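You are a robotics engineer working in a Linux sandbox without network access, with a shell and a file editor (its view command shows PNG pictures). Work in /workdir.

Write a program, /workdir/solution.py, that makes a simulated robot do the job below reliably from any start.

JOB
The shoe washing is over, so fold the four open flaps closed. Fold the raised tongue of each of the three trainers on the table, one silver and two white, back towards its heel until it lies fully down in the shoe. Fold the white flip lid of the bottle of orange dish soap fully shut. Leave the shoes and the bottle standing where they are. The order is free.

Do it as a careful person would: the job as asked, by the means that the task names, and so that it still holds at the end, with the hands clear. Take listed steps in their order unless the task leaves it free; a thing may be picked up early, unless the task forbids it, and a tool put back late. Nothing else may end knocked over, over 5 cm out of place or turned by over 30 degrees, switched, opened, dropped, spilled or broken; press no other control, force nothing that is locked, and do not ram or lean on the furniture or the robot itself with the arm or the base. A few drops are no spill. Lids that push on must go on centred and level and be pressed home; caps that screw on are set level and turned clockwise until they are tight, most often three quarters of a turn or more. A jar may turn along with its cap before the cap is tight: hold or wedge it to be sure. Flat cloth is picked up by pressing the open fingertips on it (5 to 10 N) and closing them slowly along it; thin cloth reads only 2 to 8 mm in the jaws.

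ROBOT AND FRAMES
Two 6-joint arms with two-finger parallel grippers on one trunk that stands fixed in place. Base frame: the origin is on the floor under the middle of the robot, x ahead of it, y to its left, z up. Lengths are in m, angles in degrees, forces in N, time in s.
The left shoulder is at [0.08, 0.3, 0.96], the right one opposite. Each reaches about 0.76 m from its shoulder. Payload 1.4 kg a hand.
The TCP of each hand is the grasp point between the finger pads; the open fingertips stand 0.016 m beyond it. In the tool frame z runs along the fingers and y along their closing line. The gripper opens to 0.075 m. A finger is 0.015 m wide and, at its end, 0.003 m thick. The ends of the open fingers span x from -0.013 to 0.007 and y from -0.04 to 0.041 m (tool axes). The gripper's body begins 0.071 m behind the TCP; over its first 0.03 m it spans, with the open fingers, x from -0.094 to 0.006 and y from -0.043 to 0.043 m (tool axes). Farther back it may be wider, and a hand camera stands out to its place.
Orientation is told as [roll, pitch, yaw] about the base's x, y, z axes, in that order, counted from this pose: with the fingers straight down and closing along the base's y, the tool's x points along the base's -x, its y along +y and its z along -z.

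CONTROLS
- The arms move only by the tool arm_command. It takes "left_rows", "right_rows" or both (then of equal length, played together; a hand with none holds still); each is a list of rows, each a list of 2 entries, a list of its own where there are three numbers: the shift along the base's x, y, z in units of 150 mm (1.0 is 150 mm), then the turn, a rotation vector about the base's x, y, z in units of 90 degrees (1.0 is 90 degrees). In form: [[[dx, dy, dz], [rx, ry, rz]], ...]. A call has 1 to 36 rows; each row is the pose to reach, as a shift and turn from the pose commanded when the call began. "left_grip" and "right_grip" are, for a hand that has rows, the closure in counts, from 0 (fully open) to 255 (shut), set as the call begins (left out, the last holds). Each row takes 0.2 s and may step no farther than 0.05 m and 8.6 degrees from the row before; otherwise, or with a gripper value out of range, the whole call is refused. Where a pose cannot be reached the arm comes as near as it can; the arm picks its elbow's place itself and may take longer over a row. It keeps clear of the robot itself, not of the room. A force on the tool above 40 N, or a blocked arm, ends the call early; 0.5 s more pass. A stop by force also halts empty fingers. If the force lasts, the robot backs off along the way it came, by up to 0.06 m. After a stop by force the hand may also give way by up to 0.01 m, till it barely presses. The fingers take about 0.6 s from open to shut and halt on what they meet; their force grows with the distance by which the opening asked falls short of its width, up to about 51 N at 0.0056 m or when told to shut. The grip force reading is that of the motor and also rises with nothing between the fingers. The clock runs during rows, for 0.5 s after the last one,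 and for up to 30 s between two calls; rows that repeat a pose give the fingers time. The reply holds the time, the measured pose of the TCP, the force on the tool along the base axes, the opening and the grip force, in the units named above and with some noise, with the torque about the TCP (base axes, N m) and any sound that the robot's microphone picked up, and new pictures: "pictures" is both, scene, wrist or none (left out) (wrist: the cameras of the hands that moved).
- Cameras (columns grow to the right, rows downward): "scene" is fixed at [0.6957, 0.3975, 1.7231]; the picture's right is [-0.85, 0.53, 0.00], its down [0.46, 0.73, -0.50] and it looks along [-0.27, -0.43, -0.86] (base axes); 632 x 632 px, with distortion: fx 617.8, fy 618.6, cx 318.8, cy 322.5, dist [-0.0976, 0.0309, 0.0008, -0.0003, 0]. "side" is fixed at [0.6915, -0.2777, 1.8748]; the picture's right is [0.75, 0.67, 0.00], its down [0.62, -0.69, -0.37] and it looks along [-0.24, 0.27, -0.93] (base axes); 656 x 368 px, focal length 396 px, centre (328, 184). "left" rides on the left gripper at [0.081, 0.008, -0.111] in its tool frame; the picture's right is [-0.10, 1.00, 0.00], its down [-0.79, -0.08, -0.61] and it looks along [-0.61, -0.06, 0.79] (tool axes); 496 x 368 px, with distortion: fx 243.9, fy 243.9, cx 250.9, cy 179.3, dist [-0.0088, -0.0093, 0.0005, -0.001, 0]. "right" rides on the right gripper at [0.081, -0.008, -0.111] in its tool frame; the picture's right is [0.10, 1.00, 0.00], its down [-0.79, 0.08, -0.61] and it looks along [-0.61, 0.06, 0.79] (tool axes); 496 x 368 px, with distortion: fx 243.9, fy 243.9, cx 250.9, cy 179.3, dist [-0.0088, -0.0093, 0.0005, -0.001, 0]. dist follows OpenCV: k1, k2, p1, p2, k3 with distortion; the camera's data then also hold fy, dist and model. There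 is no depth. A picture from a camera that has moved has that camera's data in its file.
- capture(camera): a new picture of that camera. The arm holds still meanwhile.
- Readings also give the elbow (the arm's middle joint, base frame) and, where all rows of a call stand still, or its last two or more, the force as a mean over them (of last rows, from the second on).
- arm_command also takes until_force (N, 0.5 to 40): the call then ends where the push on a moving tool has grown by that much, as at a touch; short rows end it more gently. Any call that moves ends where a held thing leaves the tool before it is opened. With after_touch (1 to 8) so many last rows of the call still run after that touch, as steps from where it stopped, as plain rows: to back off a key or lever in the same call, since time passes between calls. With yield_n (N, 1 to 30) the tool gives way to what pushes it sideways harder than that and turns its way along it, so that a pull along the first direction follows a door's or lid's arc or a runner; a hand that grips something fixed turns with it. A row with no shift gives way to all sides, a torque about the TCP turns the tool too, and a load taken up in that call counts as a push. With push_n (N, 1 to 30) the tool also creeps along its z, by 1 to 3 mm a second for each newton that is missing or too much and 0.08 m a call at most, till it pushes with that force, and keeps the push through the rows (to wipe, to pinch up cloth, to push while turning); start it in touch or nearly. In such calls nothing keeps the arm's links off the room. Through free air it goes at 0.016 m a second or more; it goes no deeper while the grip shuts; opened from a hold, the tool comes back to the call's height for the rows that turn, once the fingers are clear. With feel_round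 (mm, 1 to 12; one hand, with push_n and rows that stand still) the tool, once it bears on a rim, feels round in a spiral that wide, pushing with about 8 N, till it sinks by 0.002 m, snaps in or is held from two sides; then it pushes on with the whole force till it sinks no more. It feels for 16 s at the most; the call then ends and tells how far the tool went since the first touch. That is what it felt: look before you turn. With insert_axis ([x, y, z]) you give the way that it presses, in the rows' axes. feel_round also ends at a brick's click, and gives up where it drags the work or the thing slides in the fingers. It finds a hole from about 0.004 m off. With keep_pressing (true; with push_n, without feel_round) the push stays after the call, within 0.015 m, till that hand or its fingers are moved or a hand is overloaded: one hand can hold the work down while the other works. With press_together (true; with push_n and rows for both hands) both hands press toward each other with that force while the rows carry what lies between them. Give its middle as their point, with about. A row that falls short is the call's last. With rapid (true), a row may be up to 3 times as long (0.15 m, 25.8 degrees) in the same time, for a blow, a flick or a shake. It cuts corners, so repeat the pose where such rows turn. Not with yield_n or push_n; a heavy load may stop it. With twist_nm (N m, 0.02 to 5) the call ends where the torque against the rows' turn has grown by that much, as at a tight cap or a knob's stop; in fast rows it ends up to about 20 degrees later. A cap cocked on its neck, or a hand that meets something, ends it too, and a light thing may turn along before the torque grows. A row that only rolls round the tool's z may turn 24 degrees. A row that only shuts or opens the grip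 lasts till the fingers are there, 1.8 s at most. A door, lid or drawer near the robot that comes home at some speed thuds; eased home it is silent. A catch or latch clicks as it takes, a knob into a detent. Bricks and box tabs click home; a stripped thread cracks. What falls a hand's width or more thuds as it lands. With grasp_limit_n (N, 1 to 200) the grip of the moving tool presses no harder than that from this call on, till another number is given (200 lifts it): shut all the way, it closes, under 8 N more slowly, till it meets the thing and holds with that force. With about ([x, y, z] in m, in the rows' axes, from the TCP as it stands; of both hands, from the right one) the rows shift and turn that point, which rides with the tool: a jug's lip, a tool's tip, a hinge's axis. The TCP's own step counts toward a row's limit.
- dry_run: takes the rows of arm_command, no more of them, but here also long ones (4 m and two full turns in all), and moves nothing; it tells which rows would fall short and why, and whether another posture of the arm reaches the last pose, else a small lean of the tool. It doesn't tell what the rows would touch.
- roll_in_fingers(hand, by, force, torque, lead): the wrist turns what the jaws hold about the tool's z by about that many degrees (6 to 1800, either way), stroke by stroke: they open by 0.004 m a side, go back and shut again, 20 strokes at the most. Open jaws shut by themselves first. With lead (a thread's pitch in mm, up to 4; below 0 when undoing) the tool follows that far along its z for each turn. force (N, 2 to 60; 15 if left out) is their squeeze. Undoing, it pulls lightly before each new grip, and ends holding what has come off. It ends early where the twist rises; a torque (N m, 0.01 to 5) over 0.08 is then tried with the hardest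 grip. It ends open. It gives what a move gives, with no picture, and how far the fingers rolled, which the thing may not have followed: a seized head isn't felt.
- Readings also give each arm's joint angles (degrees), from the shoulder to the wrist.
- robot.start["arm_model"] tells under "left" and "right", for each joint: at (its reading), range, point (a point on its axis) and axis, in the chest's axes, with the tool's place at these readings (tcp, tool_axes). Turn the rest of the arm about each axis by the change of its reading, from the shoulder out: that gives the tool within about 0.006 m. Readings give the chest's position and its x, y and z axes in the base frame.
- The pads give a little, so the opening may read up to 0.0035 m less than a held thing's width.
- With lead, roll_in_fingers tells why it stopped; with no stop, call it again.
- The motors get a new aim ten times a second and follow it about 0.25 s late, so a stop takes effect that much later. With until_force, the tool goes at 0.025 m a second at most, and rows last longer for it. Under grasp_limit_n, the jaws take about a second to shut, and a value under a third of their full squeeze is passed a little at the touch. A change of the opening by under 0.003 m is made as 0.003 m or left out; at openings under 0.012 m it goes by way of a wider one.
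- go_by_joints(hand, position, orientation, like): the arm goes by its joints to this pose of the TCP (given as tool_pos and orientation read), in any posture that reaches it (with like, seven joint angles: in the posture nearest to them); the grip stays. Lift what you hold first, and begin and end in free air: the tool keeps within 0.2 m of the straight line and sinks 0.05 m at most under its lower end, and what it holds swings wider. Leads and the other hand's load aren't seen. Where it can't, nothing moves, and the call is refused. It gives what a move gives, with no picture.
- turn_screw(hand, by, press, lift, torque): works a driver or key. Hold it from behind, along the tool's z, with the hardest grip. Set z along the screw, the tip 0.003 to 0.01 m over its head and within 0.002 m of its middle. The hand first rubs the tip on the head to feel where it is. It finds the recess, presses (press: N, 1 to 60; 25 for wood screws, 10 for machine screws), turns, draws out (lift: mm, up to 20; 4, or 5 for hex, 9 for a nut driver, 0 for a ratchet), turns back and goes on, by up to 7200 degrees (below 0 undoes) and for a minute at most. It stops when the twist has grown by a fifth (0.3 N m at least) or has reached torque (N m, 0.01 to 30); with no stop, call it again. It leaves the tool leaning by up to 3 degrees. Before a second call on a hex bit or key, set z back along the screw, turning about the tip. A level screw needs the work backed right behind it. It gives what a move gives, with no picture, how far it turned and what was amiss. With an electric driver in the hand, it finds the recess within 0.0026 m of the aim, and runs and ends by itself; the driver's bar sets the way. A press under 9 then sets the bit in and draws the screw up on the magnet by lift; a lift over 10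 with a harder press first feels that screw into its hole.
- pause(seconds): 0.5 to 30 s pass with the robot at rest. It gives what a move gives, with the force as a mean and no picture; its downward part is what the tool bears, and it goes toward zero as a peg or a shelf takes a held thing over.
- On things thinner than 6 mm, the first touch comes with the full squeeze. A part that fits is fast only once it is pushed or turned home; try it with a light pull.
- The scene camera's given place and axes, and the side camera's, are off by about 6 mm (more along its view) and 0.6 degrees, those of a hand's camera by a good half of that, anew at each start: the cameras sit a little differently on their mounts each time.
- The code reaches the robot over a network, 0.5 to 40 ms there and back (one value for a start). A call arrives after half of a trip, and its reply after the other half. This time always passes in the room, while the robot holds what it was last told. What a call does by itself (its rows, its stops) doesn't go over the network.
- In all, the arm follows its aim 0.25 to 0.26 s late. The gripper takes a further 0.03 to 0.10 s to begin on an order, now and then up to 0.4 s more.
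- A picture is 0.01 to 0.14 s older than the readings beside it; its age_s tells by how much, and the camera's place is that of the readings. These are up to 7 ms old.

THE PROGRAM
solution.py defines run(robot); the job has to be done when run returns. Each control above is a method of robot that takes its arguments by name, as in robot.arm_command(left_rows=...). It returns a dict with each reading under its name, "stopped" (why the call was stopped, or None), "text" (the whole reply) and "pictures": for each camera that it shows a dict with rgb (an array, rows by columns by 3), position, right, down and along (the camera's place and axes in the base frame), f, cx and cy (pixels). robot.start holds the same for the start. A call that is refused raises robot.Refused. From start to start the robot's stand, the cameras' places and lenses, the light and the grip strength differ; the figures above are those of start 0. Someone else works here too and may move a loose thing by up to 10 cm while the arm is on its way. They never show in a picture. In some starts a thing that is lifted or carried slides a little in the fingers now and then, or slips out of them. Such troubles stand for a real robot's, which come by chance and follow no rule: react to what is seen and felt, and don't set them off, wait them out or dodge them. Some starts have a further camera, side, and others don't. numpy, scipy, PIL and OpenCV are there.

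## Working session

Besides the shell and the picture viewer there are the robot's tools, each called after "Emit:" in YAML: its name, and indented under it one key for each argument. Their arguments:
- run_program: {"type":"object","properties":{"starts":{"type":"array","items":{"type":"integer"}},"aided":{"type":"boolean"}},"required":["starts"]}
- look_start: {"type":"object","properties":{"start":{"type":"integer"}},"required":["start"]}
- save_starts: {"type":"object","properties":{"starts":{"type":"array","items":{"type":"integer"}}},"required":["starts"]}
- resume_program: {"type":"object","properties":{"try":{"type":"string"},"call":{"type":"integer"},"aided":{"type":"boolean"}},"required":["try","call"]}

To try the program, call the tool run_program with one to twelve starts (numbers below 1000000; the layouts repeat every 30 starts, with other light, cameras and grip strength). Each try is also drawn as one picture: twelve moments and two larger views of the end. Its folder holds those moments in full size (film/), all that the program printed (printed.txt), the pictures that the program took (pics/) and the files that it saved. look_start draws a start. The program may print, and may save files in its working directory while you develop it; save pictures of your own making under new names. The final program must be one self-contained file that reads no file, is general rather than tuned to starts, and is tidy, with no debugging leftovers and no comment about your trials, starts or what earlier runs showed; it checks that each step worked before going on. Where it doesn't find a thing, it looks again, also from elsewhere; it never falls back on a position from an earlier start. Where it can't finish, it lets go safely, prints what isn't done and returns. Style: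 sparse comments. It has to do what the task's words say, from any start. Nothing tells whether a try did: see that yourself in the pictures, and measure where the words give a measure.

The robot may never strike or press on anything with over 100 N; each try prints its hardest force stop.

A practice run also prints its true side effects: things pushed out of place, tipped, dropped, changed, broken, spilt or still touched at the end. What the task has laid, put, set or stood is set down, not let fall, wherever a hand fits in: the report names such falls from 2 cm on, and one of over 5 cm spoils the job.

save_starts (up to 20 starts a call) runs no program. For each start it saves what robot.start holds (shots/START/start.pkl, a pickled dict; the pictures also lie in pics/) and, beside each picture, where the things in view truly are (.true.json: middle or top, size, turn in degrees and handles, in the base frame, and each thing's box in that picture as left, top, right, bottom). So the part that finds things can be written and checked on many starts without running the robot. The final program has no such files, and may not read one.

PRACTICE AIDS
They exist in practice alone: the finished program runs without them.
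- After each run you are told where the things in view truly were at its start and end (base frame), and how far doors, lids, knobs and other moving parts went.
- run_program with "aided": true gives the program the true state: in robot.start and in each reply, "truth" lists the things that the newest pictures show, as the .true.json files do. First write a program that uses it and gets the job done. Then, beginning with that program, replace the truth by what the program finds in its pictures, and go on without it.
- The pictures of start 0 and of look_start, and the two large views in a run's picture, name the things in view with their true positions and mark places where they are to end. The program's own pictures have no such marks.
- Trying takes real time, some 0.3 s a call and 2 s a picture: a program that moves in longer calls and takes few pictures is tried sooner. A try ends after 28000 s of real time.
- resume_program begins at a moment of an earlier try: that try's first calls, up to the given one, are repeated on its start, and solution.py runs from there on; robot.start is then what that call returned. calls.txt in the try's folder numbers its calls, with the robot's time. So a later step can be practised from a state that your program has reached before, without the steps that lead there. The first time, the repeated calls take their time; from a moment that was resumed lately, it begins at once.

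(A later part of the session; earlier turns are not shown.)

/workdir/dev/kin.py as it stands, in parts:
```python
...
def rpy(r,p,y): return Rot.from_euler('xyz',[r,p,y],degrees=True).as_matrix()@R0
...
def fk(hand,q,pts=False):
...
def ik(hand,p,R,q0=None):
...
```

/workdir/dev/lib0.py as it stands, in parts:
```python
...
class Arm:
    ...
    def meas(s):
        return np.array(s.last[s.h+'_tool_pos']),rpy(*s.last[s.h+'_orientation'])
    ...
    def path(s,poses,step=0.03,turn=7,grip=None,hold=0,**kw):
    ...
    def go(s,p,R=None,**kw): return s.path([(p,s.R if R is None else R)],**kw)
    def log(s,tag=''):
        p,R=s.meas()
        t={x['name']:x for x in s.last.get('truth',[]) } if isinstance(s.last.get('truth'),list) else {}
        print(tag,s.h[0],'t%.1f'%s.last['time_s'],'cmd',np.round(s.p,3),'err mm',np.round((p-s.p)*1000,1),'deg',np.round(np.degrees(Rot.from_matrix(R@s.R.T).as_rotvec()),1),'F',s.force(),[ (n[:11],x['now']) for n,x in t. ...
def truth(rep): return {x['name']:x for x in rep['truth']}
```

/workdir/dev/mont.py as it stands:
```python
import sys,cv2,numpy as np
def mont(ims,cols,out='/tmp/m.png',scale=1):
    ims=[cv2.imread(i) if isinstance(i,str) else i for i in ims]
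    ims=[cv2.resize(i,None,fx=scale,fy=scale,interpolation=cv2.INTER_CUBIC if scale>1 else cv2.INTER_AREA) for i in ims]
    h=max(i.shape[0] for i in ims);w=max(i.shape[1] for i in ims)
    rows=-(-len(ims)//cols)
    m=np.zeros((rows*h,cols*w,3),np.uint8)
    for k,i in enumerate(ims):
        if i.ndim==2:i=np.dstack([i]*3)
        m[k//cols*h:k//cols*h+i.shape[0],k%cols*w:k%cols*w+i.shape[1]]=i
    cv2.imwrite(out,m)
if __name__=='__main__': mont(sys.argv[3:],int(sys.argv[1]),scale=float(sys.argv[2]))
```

```bash
cd /workdir/runs/004_start3; grep -E "^[0-9]+ l" printed.txt | cut -c1-125; python3 /workdir/dev/mont.py 3 1 $(ls pics/*left.png | sed -n '2p;8p;14p')
```

```text
0 l t67.4 cmd [0.594 0.275 0.981] err mm [6.7 0.  4.6] deg [-0.1 -1.6  0.1] F [3.1 0.2 3.3] [('silver trai', 0.5), ('white le
1 l t68.5 cmd [0.587 0.275 0.976] err mm [10.   0.5  9. ] deg [-0.1 -2.7  0.2] F [ 4.7 -0.6  3.2] [('silver trai', 0.5), ('wh
2 l t69.7 cmd [0.583 0.274 0.971] err mm [13.   1.  13.5] deg [-0.1 -3.6  0.2] F [ 4.4 -0.2  3.3] [('silver trai', 0.5), ('wh
3 l t70.6 cmd [0.58  0.274 0.966] err mm [14.3  1.9 18. ] deg [-0.1 -4.5  0.4] F [6.3 0.7 4.3] [('silver trai', 0.5), ('white
4 l t71.6 cmd [0.579 0.273 0.961] err mm [16.2  2.1 22.4] deg [-0.2 -5.3  0.5] F [3.9 1.2 3.2] [('silver trai', 0.5), ('white
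5 l t72.5 cmd [0.577 0.273 0.956] err mm [17.9  2.4 26.9] deg [-0.2 -6.1  0.6] F [4.3 0.1 5.3] [('silver trai', 0.5), ('white
6 l t73.5 cmd [0.575 0.272 0.951] err mm [19.9  2.5 31.5] deg [-0.3 -7.   0.7] F [3.2 2.3 5.1] [('silver trai', 0.5), ('white
7 l t74.5 cmd [0.573 0.272 0.946] err mm [21.8  2.8 36.2] deg [-0.3 -8.   0.7] F [3.8 1.3 5.9] [('silver trai', 0.5), ('white
8 l t75.5 cmd [0.571 0.272 0.941] err mm [23.7  2.9 40.8] deg [-0.4 -8.8  0.7] F [5.9 1.4 5.8] [('silver trai', 0.5), ('white
9 l t76.5 cmd [0.569 0.272 0.936] err mm [25.4  3.  45.3] deg [-0.4 -9.5  0.7] F [2.3 0.7 5.4] [('silver trai', 0.5), ('white
10 l t77.4 cmd [0.568 0.272 0.931] err mm [26.8  2.9 49.8] deg [ -0.5 -10.4   0.9] F [2.1 1.1 5.8] [('silver trai', 0.5), ('w
11 l t78.4 cmd [0.566 0.272 0.926] err mm [28.2  2.7 54.2] deg [ -0.5 -11.2   0.9] F [2.3 0.7 7.3] [('silver trai', 0.5), ('w
12 l t79.3 cmd [0.565 0.272 0.921] err mm [29.2  2.5 58.7] deg [ -0.6 -12.    0.9] F [0.5 0.2 7.6] [('silver trai', 0.5), ('w
13 l t80.8 cmd [0.598 0.276 0.987] err mm [0. 0. 0.] deg [0. 0. 0.] F [ 0.8 -0.4  0.7] [('silver trai', 0.5), ('white left ',
```

View /tmp/m.png

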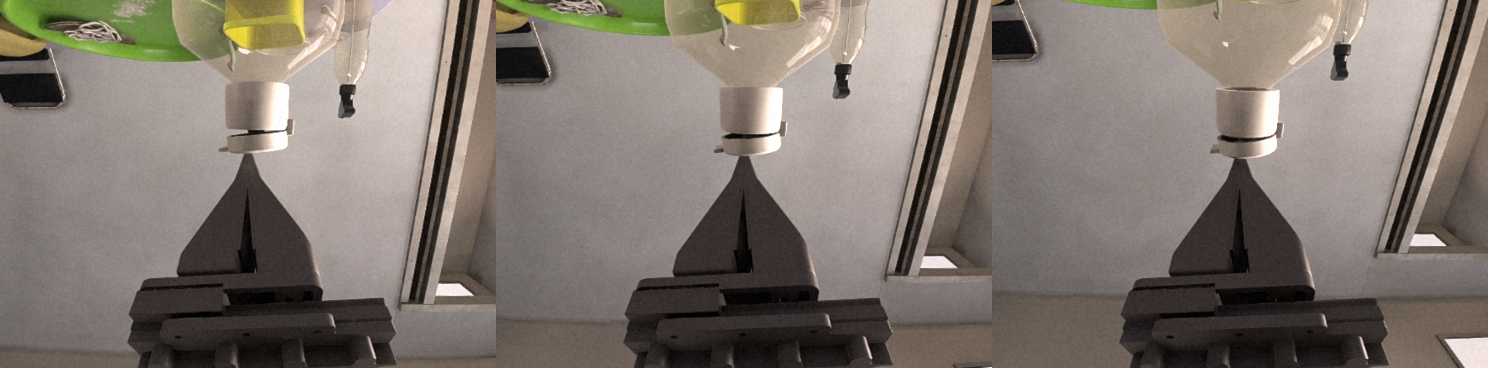

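```bash
cd /workdir && cat > dev/e2.py <<'E'
def run(robot):
    L=Arm(robot,'left')
    def show(tag):
        L.log(tag)
        T=truth(L.last);print('    ',L.meas()[0],L.last['left_orientation'],T['dish soap bottle']['centre'],T['dish soap bottle']['tilt'],{k:v for k,v in L.last.items() if k not in robot.start})
    for f in (8,12,16,22):
        try:
            L.go(L.p,hold=20,push_n=f,insert_axis=[0,0,-1],pictures='both');show(str(f))
            print(L.last['text'].split('chest axes')[1])
        except robot.Refused as e:
            print('refused',e)
            L.go(L.p,hold=20,push_n=f,insert_axis=[0,0,-1],feel_round=1,pictures='both');show(str(f))
            print(L.last['text'].split('chest axes')[1])
        if truth(L.last)['dish soap flip lid']['now']<1:break
    L.go(L.p+[0,0,0.13],step=0.01,pictures='both');L.log('up')
E
cat dev/lib0.py dev/e2.py > solution.py
```

```text
(no output)
```

Emit:
resume_program:
  try: "runs/003_start3"
  call: 38
  aided: true

```text
start 3: the program ran to its end; ended at 89 s after 5 calls; force stops 0; side effects: none; picture: runs/005_start3/film.png
truly, at the start (base frame, m): silver trainer tongue middle [0.522, -0.3, 0.831], turned to 100.1 degrees (shut 0.0, open 150.0); white left trainer tongue middle [0.554, -0.1, 0.832], turned to 70.0 degrees (shut 0.0, open 150.0); white right trainer tongue middle [0.554, 0.1, 0.832], turned to 70.0 degrees (shut 0.0, open 150.0); dish soap flip lid middle [0.6, 0.302, 0.987], turned to 88.0 degrees (shut 0.0, open 150.0); dish soap bottle middle [0.6, 0.28, 0.843], turned 90.0 degrees; white right trainer middle [0.622, 0.099, 0.774], turned -180.0 degrees; green brush pot middle [0.75, 0.418, 0.763], turned 90.0 degrees; silver trainer middle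 [0.622, -0.301, 0.775], turned -180.0 degrees; red brush pot middle [0.732, 0.518, 0.763], turned 90.0 degrees
truly, at the end (base frame, m): silver trainer tongue middle [0.63, -0.301, 0.81], turned to 0.5 degrees (shut 0.0, open 150.0); white left trainer tongue middle [0.554, -0.1, 0.832], turned to 70.0 degrees (shut 0.0, open 150.0); white right trainer tongue middle [0.622, 0.097, 0.805], turned to -0.0 degrees (shut 0.0, open 150.0); dish soap flip lid middle [0.6, 0.292, 0.986], turned to 53.9 degrees (shut 0.0, open 150.0); dish soap bottle middle [0.6, 0.28, 0.843], turned 89.0 degrees; silver trainer middle [0.63, -0.302, 0.775], turned -180.0 degrees; white left trainer middle [0.622, -0.099, 0.774], turned 180.0 degrees; green brush pot middle [0.75, 0.418, 0.763], turned 90.0 degrees; white right trainer middle [0.632, 0.096, 0.774], turned 180.0 degrees; red brush pot middle [0.732, 0.518, 0.763], turned 90.0 degrees
truly, parts that move: silver trainer tongue turns from 0 (shut) to 150 (open) degrees: 100.1 at the start, 0.5 to 100.1 on the way, 0.5 at the end; white left trainer tongue turns from 0 (shut) to 150 (open) degrees: 70 at the start, 70 to 70 on the way, 70 at the end; white right trainer tongue turns from 0 (shut) to 150 (open) degrees: 70 at the start, -0 to 70 on the way, -0 at the end; dish soap flip lid turns from 0 (shut) to 150 (open) degrees: 88 at the start, 5.7 to 88 on the way, 53.9 at the end
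 so far': 1, 'stopped in row 21 (left hand)': 'the arm was blocked (hand on something outside); the commanded pose is now the measured one'}
: [[1.0, 0.0, 0.0], [0.0, 1.0, 0.0], [0.0, 0.0, 1.0]]
stops so far: 1
stopped in row 21 (left hand): the arm was blocked (hand on something outside); the commanded pose is now the measured one
16 l t81.0 cmd [0.64  0.273 0.988] err mm [15.7 -0.8 -6.8] deg [ -0.7 -11.3  -0.1] F [-1.3 -0.2  9.4] [('silver trai', 0.5), ('white left ', 70.0), ('white right', -0.0), ('dish soap f', 5.7)] 
     [0.6555 0.2724 0.9809] [-144.5, -87.2, 144.2] [0.608, 0.28, 0.845] 4 {'stops so far': 1}
: [[1.0, 0.0, 0.0002], [0.0, 1.0, 0.0001], [-0.0002, -0.0001, 1.0]]
stops so far: 1
STOP time_s: 86.2
left_tool_pos: [0.6654, 0.272, 0.9993]
left_orientation: [-173.4, -69.5, 173.0]
left_contact_force: [-4.4, -0.5, 2.0]
left_mean force: [-2.73, 0.03, 14.83]
left_wrist_torque: [0.05, 0.05, 0.01]
left_width: 0.0
left_grip_force: 38.2
left_joint angles: [3.4, 44.0, 0.0, 109.7, -84.2, 93.3, 1.2]
left_elbow: [0.2628, 0.2879, 1.15]
right_tool_pos: [0.4238, -0.2998, 0.9587]
right_orientation: [0.0, -50.2, 0.1]
right_contact_force: [0.6, -0.1, 0.2]
right_mean force: [0.16, -0.17, -0.12]
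right_wrist_torque: [-0.01, -0.02, 0.02]
right_width: 0.0
right_grip_force: 39.8
right_joint angles: [0.0, -11.9, 0.0, 132.3, 9.5, 89.9, -0.1]
right_elbow: [0.0249, -0.3002, 1.2179]
left joints allow a turn about the tool's z of: [110.0, -110.0]
chest position: [-0.0001, 0.0002, 0.9601]
chest axes: [[1.0, 0.0, 0.0001], [0.0, 1.0, 0.0], [-0.0001, 0.0, 1.0]]
stops so far: 2
stopped in row 21 (left hand): the arm was blocked (hand on something outside); the commanded pose is now the measured one
22 l t86.2 cmd [0.665 0.272 0.999] err mm [0. 0. 0.] deg [0. 0. 0.] F [-4.4 -0.5  2. ] [('silver trai', 0.5), ('white left ', 70.0), ('white right', -0.0), ('dish soap f', 6.0)] 
     [0.6654 0.272  0.9993] [-173.4, -69.5, 173.0] [0.613, 0.279, 0.845] 6 {'stops so far': 2, 'stopped in row 21 (left hand)': 'the arm was blocked (hand on something outside); the commanded pose is now the measured one'}
: [[1.0, 0.0, 0.0001], [0.0, 1.0, 0.0], [-0.0001, 0.0, 1.0]]
stops so far: 2
stopped in row 21 (left hand): the arm was blocked (hand on something outside); the commanded pose is now the measured one
up l t89.4 cmd [0.665 0.272 1.129] err mm [  6.    0.1 -22.9] deg [0.2 4.  0. ] F [ 1.6 -0.4 -1.9] [('silver trai', 0.5), ('white left ', 70.0), ('white right', -0.0), ('dish soap f', 53.9)]
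```

```bash
cd /workdir/dev && cat > fitk.py <<'E'
from kin import *
import re
L=[l for l in open('/workdir/runs/004_start3/printed.txt') if re.match(r'\d+ l',l)][:13]
def jac(q):
    p,R=fk('left',q);J=[]
    for i in (0,1,3,4,5,6):
        q2=q.copy();q2[i]+=.01;p2,R2=fk('left',q2)
        J.append(((p2+.016*R2[:,2])-(p+.016*R[:,2]))/np.radians(.01))
    return np.array(J).T
# offsets at the resume moment: cmd (0.594,.274,.970) pitch -60, measured (.5983,.2747,.9862) pitch -62.3
for l in L:
    v=[np.array(x.split(),float) for x in re.findall(r'\[([-\d. e]+)\]',l)]
    cmd,err,deg,F=v[:4]
    Rm=Rot.from_rotvec(np.radians(deg)).as_matrix()@rpy(.2,-62.3,-.4)
    qm,_=ik('left',cmd+err/1000,Rm)
    qc,_=ik('left',cmd-[.0043,.0007,.0162],rpy(0,-60,0))
    J=jac(qm)
    print(np.round((qc-qm)[[1,3,4]],2),F,np.round(J[2,1:4],3),np.round(J[0,1:4],3))
E
python3 fitk.py; grep -E "^(8|12|16) l" -A1 ../runs/005_start3/printed.txt | cut -c1-200
```

```text
[0.43 1.28 2.2 ] [3.1 0.2 3.3] [-0.536 -0.45  -0.211] [ 0.018 -0.231 -0.152]
[0.41 1.48 3.13] [ 4.7 -0.6  3.2] [-0.532 -0.451 -0.213] [ 0.018 -0.233 -0.148]
[0.4  1.83 3.68] [ 4.4 -0.2  3.3] [-0.531 -0.452 -0.216] [ 0.018 -0.233 -0.145]
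[0.74 1.74 4.34] [6.3 0.7 4.3] [-0.529 -0.452 -0.218] [ 0.018 -0.234 -0.141]
[0.91 1.9  4.8 ] [3.9 1.2 3.2] [-0.53  -0.453 -0.22 ] [ 0.017 -0.235 -0.138]
[1.14 2.03 5.25] [4.3 0.1 5.3] [-0.53  -0.453 -0.222] [ 0.017 -0.235 -0.135]
[1.33 2.14 5.86] [3.2 2.3 5.1] [-0.53  -0.454 -0.224] [ 0.017 -0.235 -0.132]
[1.55 2.12 6.64] [3.8 1.3 5.9] [-0.53  -0.454 -0.226] [ 0.017 -0.235 -0.128]
[1.75 2.31 7.06] [5.9 1.4 5.8] [-0.53  -0.454 -0.228] [ 0.017 -0.236 -0.124]
[1.98 2.53 7.32] [2.3 0.7 5.4] [-0.53  -0.454 -0.229] [ 0.016 -0.236 -0.122]
[2.26 2.48 7.99] [2.1 1.1 5.8] [-0.531 -0.454 -0.231] [ 0.016 -0.236 -0.118]
[2.53 2.51 8.48] [2.3 0.7 7.3] [-0.53  -0.454 -0.233] [ 0.016 -0.237 -0.115]
[2.89 2.44 8.99] [0.5 0.2 7.6] [-0.53  -0.453 -0.234] [ 0.015 -0.237 -0.112]
8 l t71.0 cmd [0.598 0.275 0.986] err mm [17.9 -0.8 -4.2] deg [-0.4 -7.5  0.2] F [-0.7  0.3  6.7] [('silver trai', 0.5), ('white left ', 70.0), ('white right', -0.0), ('dish soap f', 5.8)] 
     [0.6161 0.2738 0.9818] [-0.9, -69.8, 0.8] [0.603, 0.28, 0.844] 1 {}
--
12 l t76.2 cmd [0.64  0.273 0.988] err mm [0. 0. 0.] deg [0. 0. 0.] F [ 0.3 -0.2  0.3] [('silver trai', 0.5), ('white left ', 70.0), ('white right', -0.0), ('dish soap f', 6.1)] 
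     [0.6398 0.2732 0.9877] [-6.1, -80.9, 6.0] [0.596, 0.278, 0.844] 2 {'stops so far': 1, 'stopped in row 21 (left hand)': 'the arm was blocked (hand on something outside); the commanded pose is now 
--
16 l t81.0 cmd [0.64  0.273 0.988] err mm [15.7 -0.8 -6.8] deg [ -0.7 -11.3  -0.1] F [-1.3 -0.2  9.4] [('silver trai', 0.5), ('white left ', 70.0), ('white right', -0.0), ('dish soap f', 5.7)] 
     [0.6555 0.2724 0.9809] [-144.5, -87.2, 144.2] [0.608, 0.28, 0.845] 4 {'stops so far': 1}
```

```bash
cd /workdir && cat >> dev/lib0.py <<'E'
KP=np.array([80,80,1e9,80,10,10,10.])
def fk(m,q):
    R=np.eye(3);t=np.zeros(3);A=[];P=[]
    for i in range(7):
        a=np.array(m['axis'][i]);p=np.array(m['point'][i])
        P.append(R@p+t);A.append(R@a)
        Ri=Rot.from_rotvec(a*np.radians(q[i]-m['at'][i])).as_matrix()
        t=R@(p-Ri@p)+t;R=R@Ri
    return R@np.array(m['tcp'])+t,R@np.array(m['tool_axes']).T,np.array(A),np.array(P)
def press_pose(m,q,p,R,F):
    p0,R0_,A,P=fk(m,q)
    tip=p0+.016*R0_[:,2]
    dq=np.degrees(np.cross(A,tip-P)@np.array(F)/KP)
    p1,R1,_,_=fk(m,np.array(q)+dq)
    return p+p1-p0,R1@R0_.T@R
E
python3 -c "
import pickle
print('MODEL=',pickle.load(open('/workdir/shots/3/start.pkl','rb'))['arm_model'])" > dev/model3.py
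cat > dev/e2.py <<'E'
def run(robot):
    L=Arm(robot,'left')
    L.p=np.array([.594,.274,.970]);L.R=rpy(0,-60,0)
    m=MODEL['left']
    def show(tag):
        p,R=L.meas();T=truth(L.last)
        print(tag,'tip',np.round(p+.016*R[:,2],4),L.last['left_orientation'],'err',np.round((p-L.p)*1000),'F',L.last.get('left_mean force'),T['dish soap flip lid']['now'],T['dish soap bottle']['centre'],T['dish soap bottle']['tilt'],{k:v for k,v in L.last.items() if k not in robot.start})
    L.go(L.p+[0,0,.05])
    R=rpy(0,-36,0)
    tcp=lambda tip: np.array(tip)-0.016*R[:,2]
    L.go(tcp([.6,.269,1.0]),R,hold=2,pictures='both');show('above')
    L.go(tcp([.6,.269,.978]),R,step=.004,hold=2,pictures='both');show('touch')
    p,R=L.meas();q=L.last['left_joint angles']
    for f in (2,4,6,8,10,12,14,16,18,20):
        L.go(*press_pose(m,q,p,R,[0,0,-f]),step=.004,hold=2,pictures='both');show(str(f))
        if truth(L.last)['dish soap flip lid']['now']<1 or L.last['stopped']:break
    if not L.last['stopped']:L.go(p,R,step=.01)
    L.go(L.p+[0,0,0.03],step=0.01,pictures='both');show('up')
E
cat dev/lib0.py dev/model3.py dev/e2.py > solution.py
```

```text
(no output)
```

Emit:
resume_program:
  try: "runs/003_start3"
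  call: 38
  aided: true

```text
start 3: the program ran to its end; ended at 93 s after 15 calls; force stops 0; side effects: none; picture: runs/006_start3/film.png
truly, at the start (base frame, m): silver trainer tongue middle [0.522, -0.3, 0.831], turned to 100.1 degrees (shut 0.0, open 150.0); white left trainer tongue middle [0.554, -0.1, 0.832], turned to 70.0 degrees (shut 0.0, open 150.0); white right trainer tongue middle [0.554, 0.1, 0.832], turned to 70.0 degrees (shut 0.0, open 150.0); dish soap flip lid middle [0.6, 0.302, 0.987], turned to 88.0 degrees (shut 0.0, open 150.0); dish soap bottle middle [0.6, 0.28, 0.843], turned 90.0 degrees; white right trainer middle [0.622, 0.099, 0.774], turned -180.0 degrees; green brush pot middle [0.75, 0.418, 0.763], turned 90.0 degrees; silver trainer middle [0.622, -0.301, 0.775], turned -180.0 degrees; red brush pot middle [0.732, 0.518, 0.763], turned 90.0 degrees
truly, at the end (base frame, m): silver trainer tongue middle [0.63, -0.301, 0.81], turned to 0.5 degrees (shut 0.0, open 150.0); white left trainer tongue middle [0.554, -0.1, 0.832], turned to 70.0 degrees (shut 0.0, open 150.0); white right trainer tongue middle [0.622, 0.097, 0.805], turned to -0.0 degrees (shut 0.0, open 150.0); dish soap flip lid middle [0.6, 0.281, 0.975], turned to 6.1 degrees (shut 0.0, open 150.0); dish soap bottle middle [0.6, 0.28, 0.843], turned 90.0 degrees; silver trainer middle [0.63, -0.302, 0.775], turned -180.0 degrees; white right trainer middle [0.632, 0.096, 0.774], turned 180.0 degrees; green brush pot middle [0.75, 0.418, 0.763], turned 90.0 degrees; white left trainer middle [0.622, -0.099, 0.774], turned 180.0 degrees; red brush pot middle [0.732, 0.518, 0.763], turned 90.0 degrees
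truly, parts that move: silver trainer tongue turns from 0 (shut) to 150 (open) degrees: 100.1 at the start, 0.5 to 100.1 on the way, 0.5 at the end; white left trainer tongue turns from 0 (shut) to 150 (open) degrees: 70 at the start, 70 to 70 on the way, 70 at the end; white right trainer tongue turns from 0 (shut) to 150 (open) degrees: 70 at the start, -0 to 70 on the way, -0 at the end; dish soap flip lid turns from 0 (shut) to 150 (open) degrees: 88 at the start, 4.3 to 88 on the way, 6.1 at the end
above tip [0.598  0.2728 1.0039] [0.2, -36.5, 0.1] err [-2.  4.  4.] F [-7.52, 0.57, -3.35] 6.1 [0.6, 0.28, 0.843] 0 {}
touch tip [0.6028 0.2719 0.9801] [0.1, -36.6, 0.1] err [3. 3. 2.] F [5.1, -0.05, 2.8] 6.1 [0.6, 0.28, 0.844] 0 {}
2 tip [0.6023 0.2724 0.9793] [0.2, -36.5, 0.2] err [ 6.  0. 12.] F [6.63, -0.44, 5.77] 5.8 [0.6, 0.28, 0.844] 0 {}
4 tip [0.6017 0.2727 0.9787] [0.1, -36.3, 0.2] err [12.  0. 23.] F [3.67, -0.03, 5.91] 5.7 [0.6, 0.28, 0.843] 0 {}
6 tip [0.6015 0.2725 0.9782] [0.1, -36.2, 0.2] err [19. -0. 34.] F [5.18, -0.14, 8.34] 5.5 [0.6, 0.28, 0.843] 0 {}
8 tip [0.6012 0.2723 0.9774] [0.1, -36.0, 0.2] err [27. -1. 44.] F [3.83, -0.12, 10.02] 5.3 [0.6, 0.28, 0.843] 0 {}
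10 tip [0.6008 0.2722 0.9769] [0.1, -36.0, 0.2] err [34. -1. 54.] F [3.97, 0.16, 11.71] 5.1 [0.6, 0.28, 0.843] 0 {}
12 tip [0.6    0.2725 0.9758] [0.0, -35.5, 0.2] err [41. -1. 63.] F [-4.69, 0.59, 8.86] 5.1 [0.6, 0.28, 0.843] 0 {}
14 tip [0.5993 0.2721 0.9748] [0.0, -35.6, 0.2] err [49. -2. 72.] F [-0.63, 0.03, 13.35] 4.8 [0.6, 0.28, 0.843] 0 {}
16 tip [0.5989 0.2719 0.9742] [0.0, -35.3, 0.2] err [57. -3. 81.] F [1.97, 0.4, 16.15] 4.6 [0.6, 0.28, 0.843] 0 {}
18 tip [0.5987 0.2723 0.9739] [-0.1, -35.3, 0.3] err [66. -3. 89.] F [-1.17, 0.17, 16.42] 4.5 [0.6, 0.28, 0.843] 0 {}
20 tip [0.5973 0.2713 0.971 ] [-0.1, -34.7, 0.2] err [74. -4. 94.] F [1.61, 0.5, 19.41] 4.3 [0.6, 0.28, 0.843] 0 {}
up tip [0.6016 0.2724 1.0127] [0.0, -37.1, 0.3] err [-1.  0.  3.] F None 6.1 [0.6, 0.28, 0.843] 0 {}
```

```bash
cd /workdir && sed -i 's/\.269/.264/g; s/for f in (2,4,6,8,10,12,14,16,18,20):/for f in (6,12,16,18,20,22,24,26,28,30,32,34):/' dev/e2.py && cat dev/lib0.py dev/model3.py dev/e2.py > solution.py
```

```text
(no output)
```

Emit:
resume_program:
  try: "runs/003_start3"
  call: 38
  aided: true

```text
start 3: the program ran to its end; ended at 86 s after 10 calls; force stops 0; side effects: none; picture: runs/007_start3/film.png
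truly, at the start (base frame, m): silver trainer tongue middle [0.522, -0.3, 0.831], turned to 100.1 degrees (shut 0.0, open 150.0); white left trainer tongue middle [0.554, -0.1, 0.832], turned to 70.0 degrees (shut 0.0, open 150.0); white right trainer tongue middle [0.554, 0.1, 0.832], turned to 70.0 degrees (shut 0.0, open 150.0); dish soap flip lid middle [0.6, 0.302, 0.987], turned to 88.0 degrees (shut 0.0, open 150.0); dish soap bottle middle [0.6, 0.28, 0.843], turned 90.0 degrees; white right trainer middle [0.622, 0.099, 0.774], turned -180.0 degrees; green brush pot middle [0.75, 0.418, 0.763], turned 90.0 degrees; silver trainer middle [0.622, -0.301, 0.775], turned -180.0 degrees; red brush pot middle [0.732, 0.518, 0.763], turned 90.0 degrees
truly, at the end (base frame, m): silver trainer tongue middle [0.63, -0.301, 0.81], turned to 0.5 degrees (shut 0.0, open 150.0); white left trainer tongue middle [0.554, -0.1, 0.832], turned to 70.0 degrees (shut 0.0, open 150.0); white right trainer tongue middle [0.622, 0.097, 0.805], turned to -0.0 degrees (shut 0.0, open 150.0); dish soap flip lid middle [0.6, 0.281, 0.975], turned to 6.1 degrees (shut 0.0, open 150.0); dish soap bottle middle [0.6, 0.28, 0.843], turned 90.0 degrees; silver trainer middle [0.63, -0.302, 0.775], turned -180.0 degrees; white right trainer middle [0.632, 0.096, 0.774], turned 180.0 degrees; green brush pot middle [0.75, 0.418, 0.763], turned 90.0 degrees; white left trainer middle [0.622, -0.099, 0.774], turned 180.0 degrees; red brush pot middle [0.732, 0.518, 0.763], turned 90.0 degrees
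truly, parts that move: silver trainer tongue turns from 0 (shut) to 150 (open) degrees: 100.1 at the start, 0.5 to 100.1 on the way, 0.5 at the end; white left trainer tongue turns from 0 (shut) to 150 (open) degrees: 70 at the start, 70 to 70 on the way, 70 at the end; white right trainer tongue turns from 0 (shut) to 150 (open) degrees: 70 at the start, -0 to 70 on the way, -0 at the end; dish soap flip lid turns from 0 (shut) to 150 (open) degrees: 88 at the start, 4 to 88 on the way, 6.1 at the end
above tip [0.5985 0.2681 1.0032] [0.2, -36.4, 0.1] err [-2.  4.  3.] F [-7.52, 0.86, -3.35] 6.1 [0.6, 0.28, 0.843] 0 {}
touch tip [0.6035 0.2671 0.9805] [0.1, -36.7, 0.0] err [3. 3. 2.] F [7.05, -0.03, 3.78] 6.0 [0.6, 0.28, 0.844] 0 {}
6 tip [0.6028 0.268  0.9784] [0.1, -36.5, 0.1] err [20. -0. 34.] F [0.33, -0.08, 6.26] 5.4 [0.6, 0.28, 0.844] 0 {}
12 tip [0.6013 0.2672 0.9761] [0.0, -35.9, 0.1] err [42. -2. 63.] F [-0.67, 0.48, 10.42] 4.9 [0.6, 0.28, 0.843] 0 {}
16 tip [0.6    0.2676 0.9746] [0.0, -35.4, 0.1] err [58. -3. 81.] F [-2.02, 0.37, 13.24] 4.5 [0.6, 0.28, 0.843] 0 {}
18 tip [0.6001 0.2668 0.9741] [-0.1, -35.4, 0.1] err [67. -4. 89.] F [-0.87, 0.78, 16.71] 4.1 [0.6, 0.28, 0.843] 0 {}
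20 tip [0.5987 0.2671 0.9715] [-0.1, -34.9, 0.2] err [74. -4. 95.] F [1.93, -0.1, 19.01] 4.0 [0.6, 0.28, 0.843] 0 {}
STOP time_s: 84.8
left_tool_pos: [0.5992, 0.2674, 0.9942]
left_orientation: [-0.2, -37.9, 0.3]
left_contact_force: [0.8, 0.1, 1.8]
left_mean force: [0.75, 0.46, 20.27]
left_wrist_torque: [0.04, -0.13, -0.02]
left_width: 0.0
left_grip_force: 37.1
left_joint angles: [3.9, 37.0, 0.0, 57.7, 47.6, 92.4, 3.4]
left_elbow: [0.238, 0.2879, 1.171]
right_tool_pos: [0.4236, -0.2995, 0.9586]
right_orientation: [0.0, -50.2, 0.2]
right_contact_force: [0.2, 0.0, -0.7]
right_mean force: [2.28, -0.68, 0.17]
right_wrist_torque: [0.0, 0.01, 0.02]
right_width: 0.0
right_grip_force: 40.1
right_joint angles: [0.0, -12.0, 0.0, 132.3, 9.5, 89.9, -0.1]
right_elbow: [0.0249, -0.3002, 1.2179]
left joints allow a turn about the tool's z of: [120.0, -110.0]
chest position: [-0.0, 0.0002, 0.9601]
chest axes: [[1.0, 0.0, 0.0], [0.0, 1.0, 0.0], [0.0, 0.0, 1.0]]
stops so far: 1
stopped in row 5 (left hand): the arm was blocked (hand on something outside); the commanded pose is now the measured one
22 tip [0.609  0.2674 0.9816] [-0.2, -37.9, 0.3] err [0. 0. 0.] F [0.75, 0.46, 20.27] 6.1 [0.6, 0.28, 0.844] 0 {'stops so far': 1, 'stopped in row 5 (left hand)': 'the arm was blocked (hand on something outside); the commanded pose is now the measured one'}
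up tip [0.5968 0.2681 1.0041] [0.0, -35.3, 0.2] err [-12.   1.  -7.] F None 6.1 [0.6, 0.28, 0.843] 0 {'stops so far': 1}
```

```bash
cd /workdir && python3 - <<'E'
s=open('dev/e2.py').read()
a=s.index('    for f in (6,');b=s.index("    if not L.last['stopped']")
s=s[:a]+'''    for f in (20,24,28,32,36):
        fs=list(np.linspace(0,f,15)[1:])+[f]*4+list(np.linspace(f,0,10)[1:])
        L.path([press_pose(m,q,p,R,[0,0,-x]) for x in fs],step=.05,turn=8.5,hold=2,pictures='both');show(str(f))
        if truth(L.last)['dish soap flip lid']['now']<1 or L.last['stopped']:break
'''+s[b:]
open('dev/e2.py','w').write(s)
E
cat dev/lib0.py dev/model3.py dev/e2.py > solution.py
```

```text
(no output)
```

Emit:
resume_program:
  try: "runs/003_start3"
  call: 38
  aided: true

```text
start 3: the program ran to its end; ended at 86 s after 7 calls; force stops 0; side effects: none; picture: runs/008_start3/film.png
truly, at the start (base frame, m): silver trainer tongue middle [0.522, -0.3, 0.831], turned to 100.1 degrees (shut 0.0, open 150.0); white left trainer tongue middle [0.554, -0.1, 0.832], turned to 70.0 degrees (shut 0.0, open 150.0); white right trainer tongue middle [0.554, 0.1, 0.832], turned to 70.0 degrees (shut 0.0, open 150.0); dish soap flip lid middle [0.6, 0.302, 0.987], turned to 88.0 degrees (shut 0.0, open 150.0); dish soap bottle middle [0.6, 0.28, 0.843], turned 90.0 degrees; white right trainer middle [0.622, 0.099, 0.774], turned -180.0 degrees; green brush pot middle [0.75, 0.418, 0.763], turned 90.0 degrees; silver trainer middle [0.622, -0.301, 0.775], turned -180.0 degrees; red brush pot middle [0.732, 0.518, 0.763], turned 90.0 degrees
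truly, at the end (base frame, m): silver trainer tongue middle [0.63, -0.301, 0.81], turned to 0.5 degrees (shut 0.0, open 150.0); white left trainer tongue middle [0.554, -0.1, 0.832], turned to 70.0 degrees (shut 0.0, open 150.0); white right trainer tongue middle [0.622, 0.097, 0.805], turned to -0.0 degrees (shut 0.0, open 150.0); dish soap flip lid middle [0.6, 0.28, 0.973], turned to -0.0 degrees (shut 0.0, open 150.0); dish soap bottle middle [0.6, 0.28, 0.843], turned 90.0 degrees; silver trainer middle [0.63, -0.302, 0.775], turned -180.0 degrees; white right trainer middle [0.632, 0.096, 0.774], turned 180.0 degrees; green brush pot middle [0.75, 0.418, 0.763], turned 90.0 degrees; white left trainer middle [0.622, -0.099, 0.774], turned 180.0 degrees; red brush pot middle [0.732, 0.518, 0.763], turned 90.0 degrees
truly, parts that move: silver trainer tongue turns from 0 (shut) to 150 (open) degrees: 100.1 at the start, 0.5 to 100.1 on the way, 0.5 at the end; white left trainer tongue turns from 0 (shut) to 150 (open) degrees: 70 at the start, 70 to 70 on the way, 70 at the end; white right trainer tongue turns from 0 (shut) to 150 (open) degrees: 70 at the start, -0 to 70 on the way, -0 at the end; dish soap flip lid turns from 0 (shut) to 150 (open) degrees: 88 at the start, -0 to 88 on the way, -0 at the end
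above tip [0.5985 0.2681 1.0032] [0.2, -36.4, 0.1] err [-2.  4.  3.] F [-7.52, 0.86, -3.35] 6.1 [0.6, 0.28, 0.843] 0 {}
touch tip [0.6035 0.2671 0.9805] [0.1, -36.7, 0.0] err [3. 3. 2.] F [7.05, -0.03, 3.78] 6.0 [0.6, 0.28, 0.844] 0 {}
20 tip [0.6032 0.2681 0.9806] [0.1, -36.8, 0.1] err [-0.  1.  0.] F [-0.84, -0.16, -0.41] 6.1 [0.6, 0.28, 0.843] 0 {}
24 tip [0.6029 0.2673 0.9779] [-0.1, -36.4, 0.2] err [-0.  0. -2.] F [1.6, 0.22, 0.13] -0.0 [0.6, 0.28, 0.843] 0 {'heard': 'click'}
up tip [0.6022 0.2679 1.0141] [-0.2, -37.2, 0.3] err [-1.  1.  4.] F None -0.0 [0.6, 0.28, 0.843] 0 {}
```

```bash
cd /workdir && cat > dev/e3.py <<'E'
import pickle
NOSE=np.array([0.004,0,0.016])
def run(robot):
    A={h:Arm(robot,h) for h in ('left','right')}
    M=robot.start['arm_model']
    T=truth(robot.start)
    LOG=[]
    def look(tag,cams):
        pics={}
        for c in cams:
            if c in robot.start['pictures']:
                r=robot.capture(camera=c);pics.update(r['pictures'])
                for n,x in truth(r).items():
                    if 'size' in x and n in T and np.linalg.norm(np.subtract(x['centre'],T[n]['centre']))>.004: print('MOVED',tag,r['time_s'],n,T[n]['centre'],x['centre'],T[n]['yaw'],x['yaw'])
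                    T[n]=x
        LOG.append(dict(tag=tag,pics=pics,truth=dict(T),read={k:v for k,v in r.items() if k not in('pictures','truth')}))
    def nose(a):
        p,R=a.meas();return p+R@NOSE
    def to(a,pts,R,**kw): return a.path([(np.array(p)-R@NOSE,R) for p in pts],**kw)
    def rest(a):
        s=1 if a.h=='left' else -1
        to(a,[[0.30,0.48*s,1.03]],rpy(0,-36,0))
    def feel(a,floor):
        xy=nose(a)[:2];err0=nose(a)[2]-(a.p+a.R@NOSE)[2]
        for i in range(15):
            n=nose(a)
            a.go(a.p+np.r_[(xy-n[:2])*.7,-.005],step=.004)
            e=nose(a)[2]-(a.p+a.R@NOSE)[2]
            if e>.016 or nose(a)[2]<floor:break
        print('  feel',i,np.round(nose(a),4),round(e,4),round(err0,4))
    def press(a,f):
        p,R=a.meas();q=a.last[a.h+'_joint angles']
        fs=list(np.linspace(0,f,int(f/2)+2)[1:])+[f]*4+list(np.linspace(f,0,int(f/4)+2)[1:])
        a.path([press_pose(M[a.h],q,p,R,[0,0,-x]) for x in fs],step=.05,turn=8.5)
        return a.last.get('heard')
    for a in A.values():
        a.go(a.p+[-.02,0,.09],grip=255);rest(a)
    look('rest',['scene','side','left','right'])
    print(robot.dry_run(left_rows=[[[3,0,0],[0,0,0]]]))
    for name,h in (('white right trainer tongue','left'),('silver trainer tongue','right'),('white left trainer tongue','right')):
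        a=A[h];R=rpy(0,-50,0)
        for k in range(3):
            pv=np.array(T[name]['pivot'])
            to(a,[pv+[-.15,0,.2]],R);look(name+' high',[h]) 
            to(a,[pv+[-.15,0,.09]],R)
            look(name+' pre',['scene','side',h])
            if np.linalg.norm(pv-T[name]['pivot'])<.005:break
        pv=np.array(T[name]['pivot']);ax=np.array(T[name]['axis']);u=np.cross([0,0,1],ax)
        arc=lambda d,r: pv+r*(np.cos(np.radians(d))*u+[0,0,np.sin(np.radians(d))])
        to(a,[pv-.11*u+[0,0,.07]]+[arc(d,.085) for d in (125,105,85,70)]+[pv+.065*u+[0,0,.068]],R,step=.01)
        feel(a,pv[2]);press(a,5)
        to(a,[nose(a)+[0,0,.04],pv+[-.03,0,.15]],R,step=.015)
        to(a,[pv+[-.15,0,.2]],R)
        look(name+' after',['scene','side',h]);print(name,T[name]['now'])
        if name!='silver trainer tongue': rest(a)
    a=A['left'];R=rpy(0,-36,0);name='dish soap flip lid'
    for k in range(3):
        pv=np.array(T[name]['pivot'])
        to(a,[pv+[-.13,0,.03]],R)
        look('lid far',['scene','side','left'])
        if np.linalg.norm(pv-T[name]['pivot'])<.005:break
    pv=np.array(T[name]['pivot']);ax=np.array(T[name]['axis']);u=np.cross([0,0,1],ax)
    to(a,[pv+[-.06,0,.04]-.0*u],R);look('lid near',['left'])
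    to(a,[pv+[-.04,0,.025]-.035*u,pv+[0,0,.025]-.035*u],R,step=.01);look('lid beside',['left'])
    to(a,[pv+d*u+[0,0,z] for d,z in ((.012,.025),(.024,.018),(.031,.012))],R,step=.004);look('lid folded',['left'])
    print('lid',T[name]['now'],T['dish soap bottle'])
    feel(a,pv[2]-.02);look('lid touch',['left'])
    for f in (12,16,20,24,28,32,36):
        hd=press(a,f)
        if hd or a.last['stopped']:break
    print('PRESS',f,hd)
    to(a,[nose(a)+[0,0,.03]],R,step=.01);look('lid up',['left'])
    to(a,[pv+[-.06,0,.04]+.02*u],R);look('lid after',['left'])
    to(a,[pv+[-.13,0,.04]],R);rest(a)
    look('end',['scene','side'])
    print('END',[(n,x['now']) for n,x in T.items() if 'now' in x])
    pickle.dump(LOG,open('log.pkl','wb'))
E
cat dev/lib0.py dev/e3.py > solution.py
```

```text
(no output)
```

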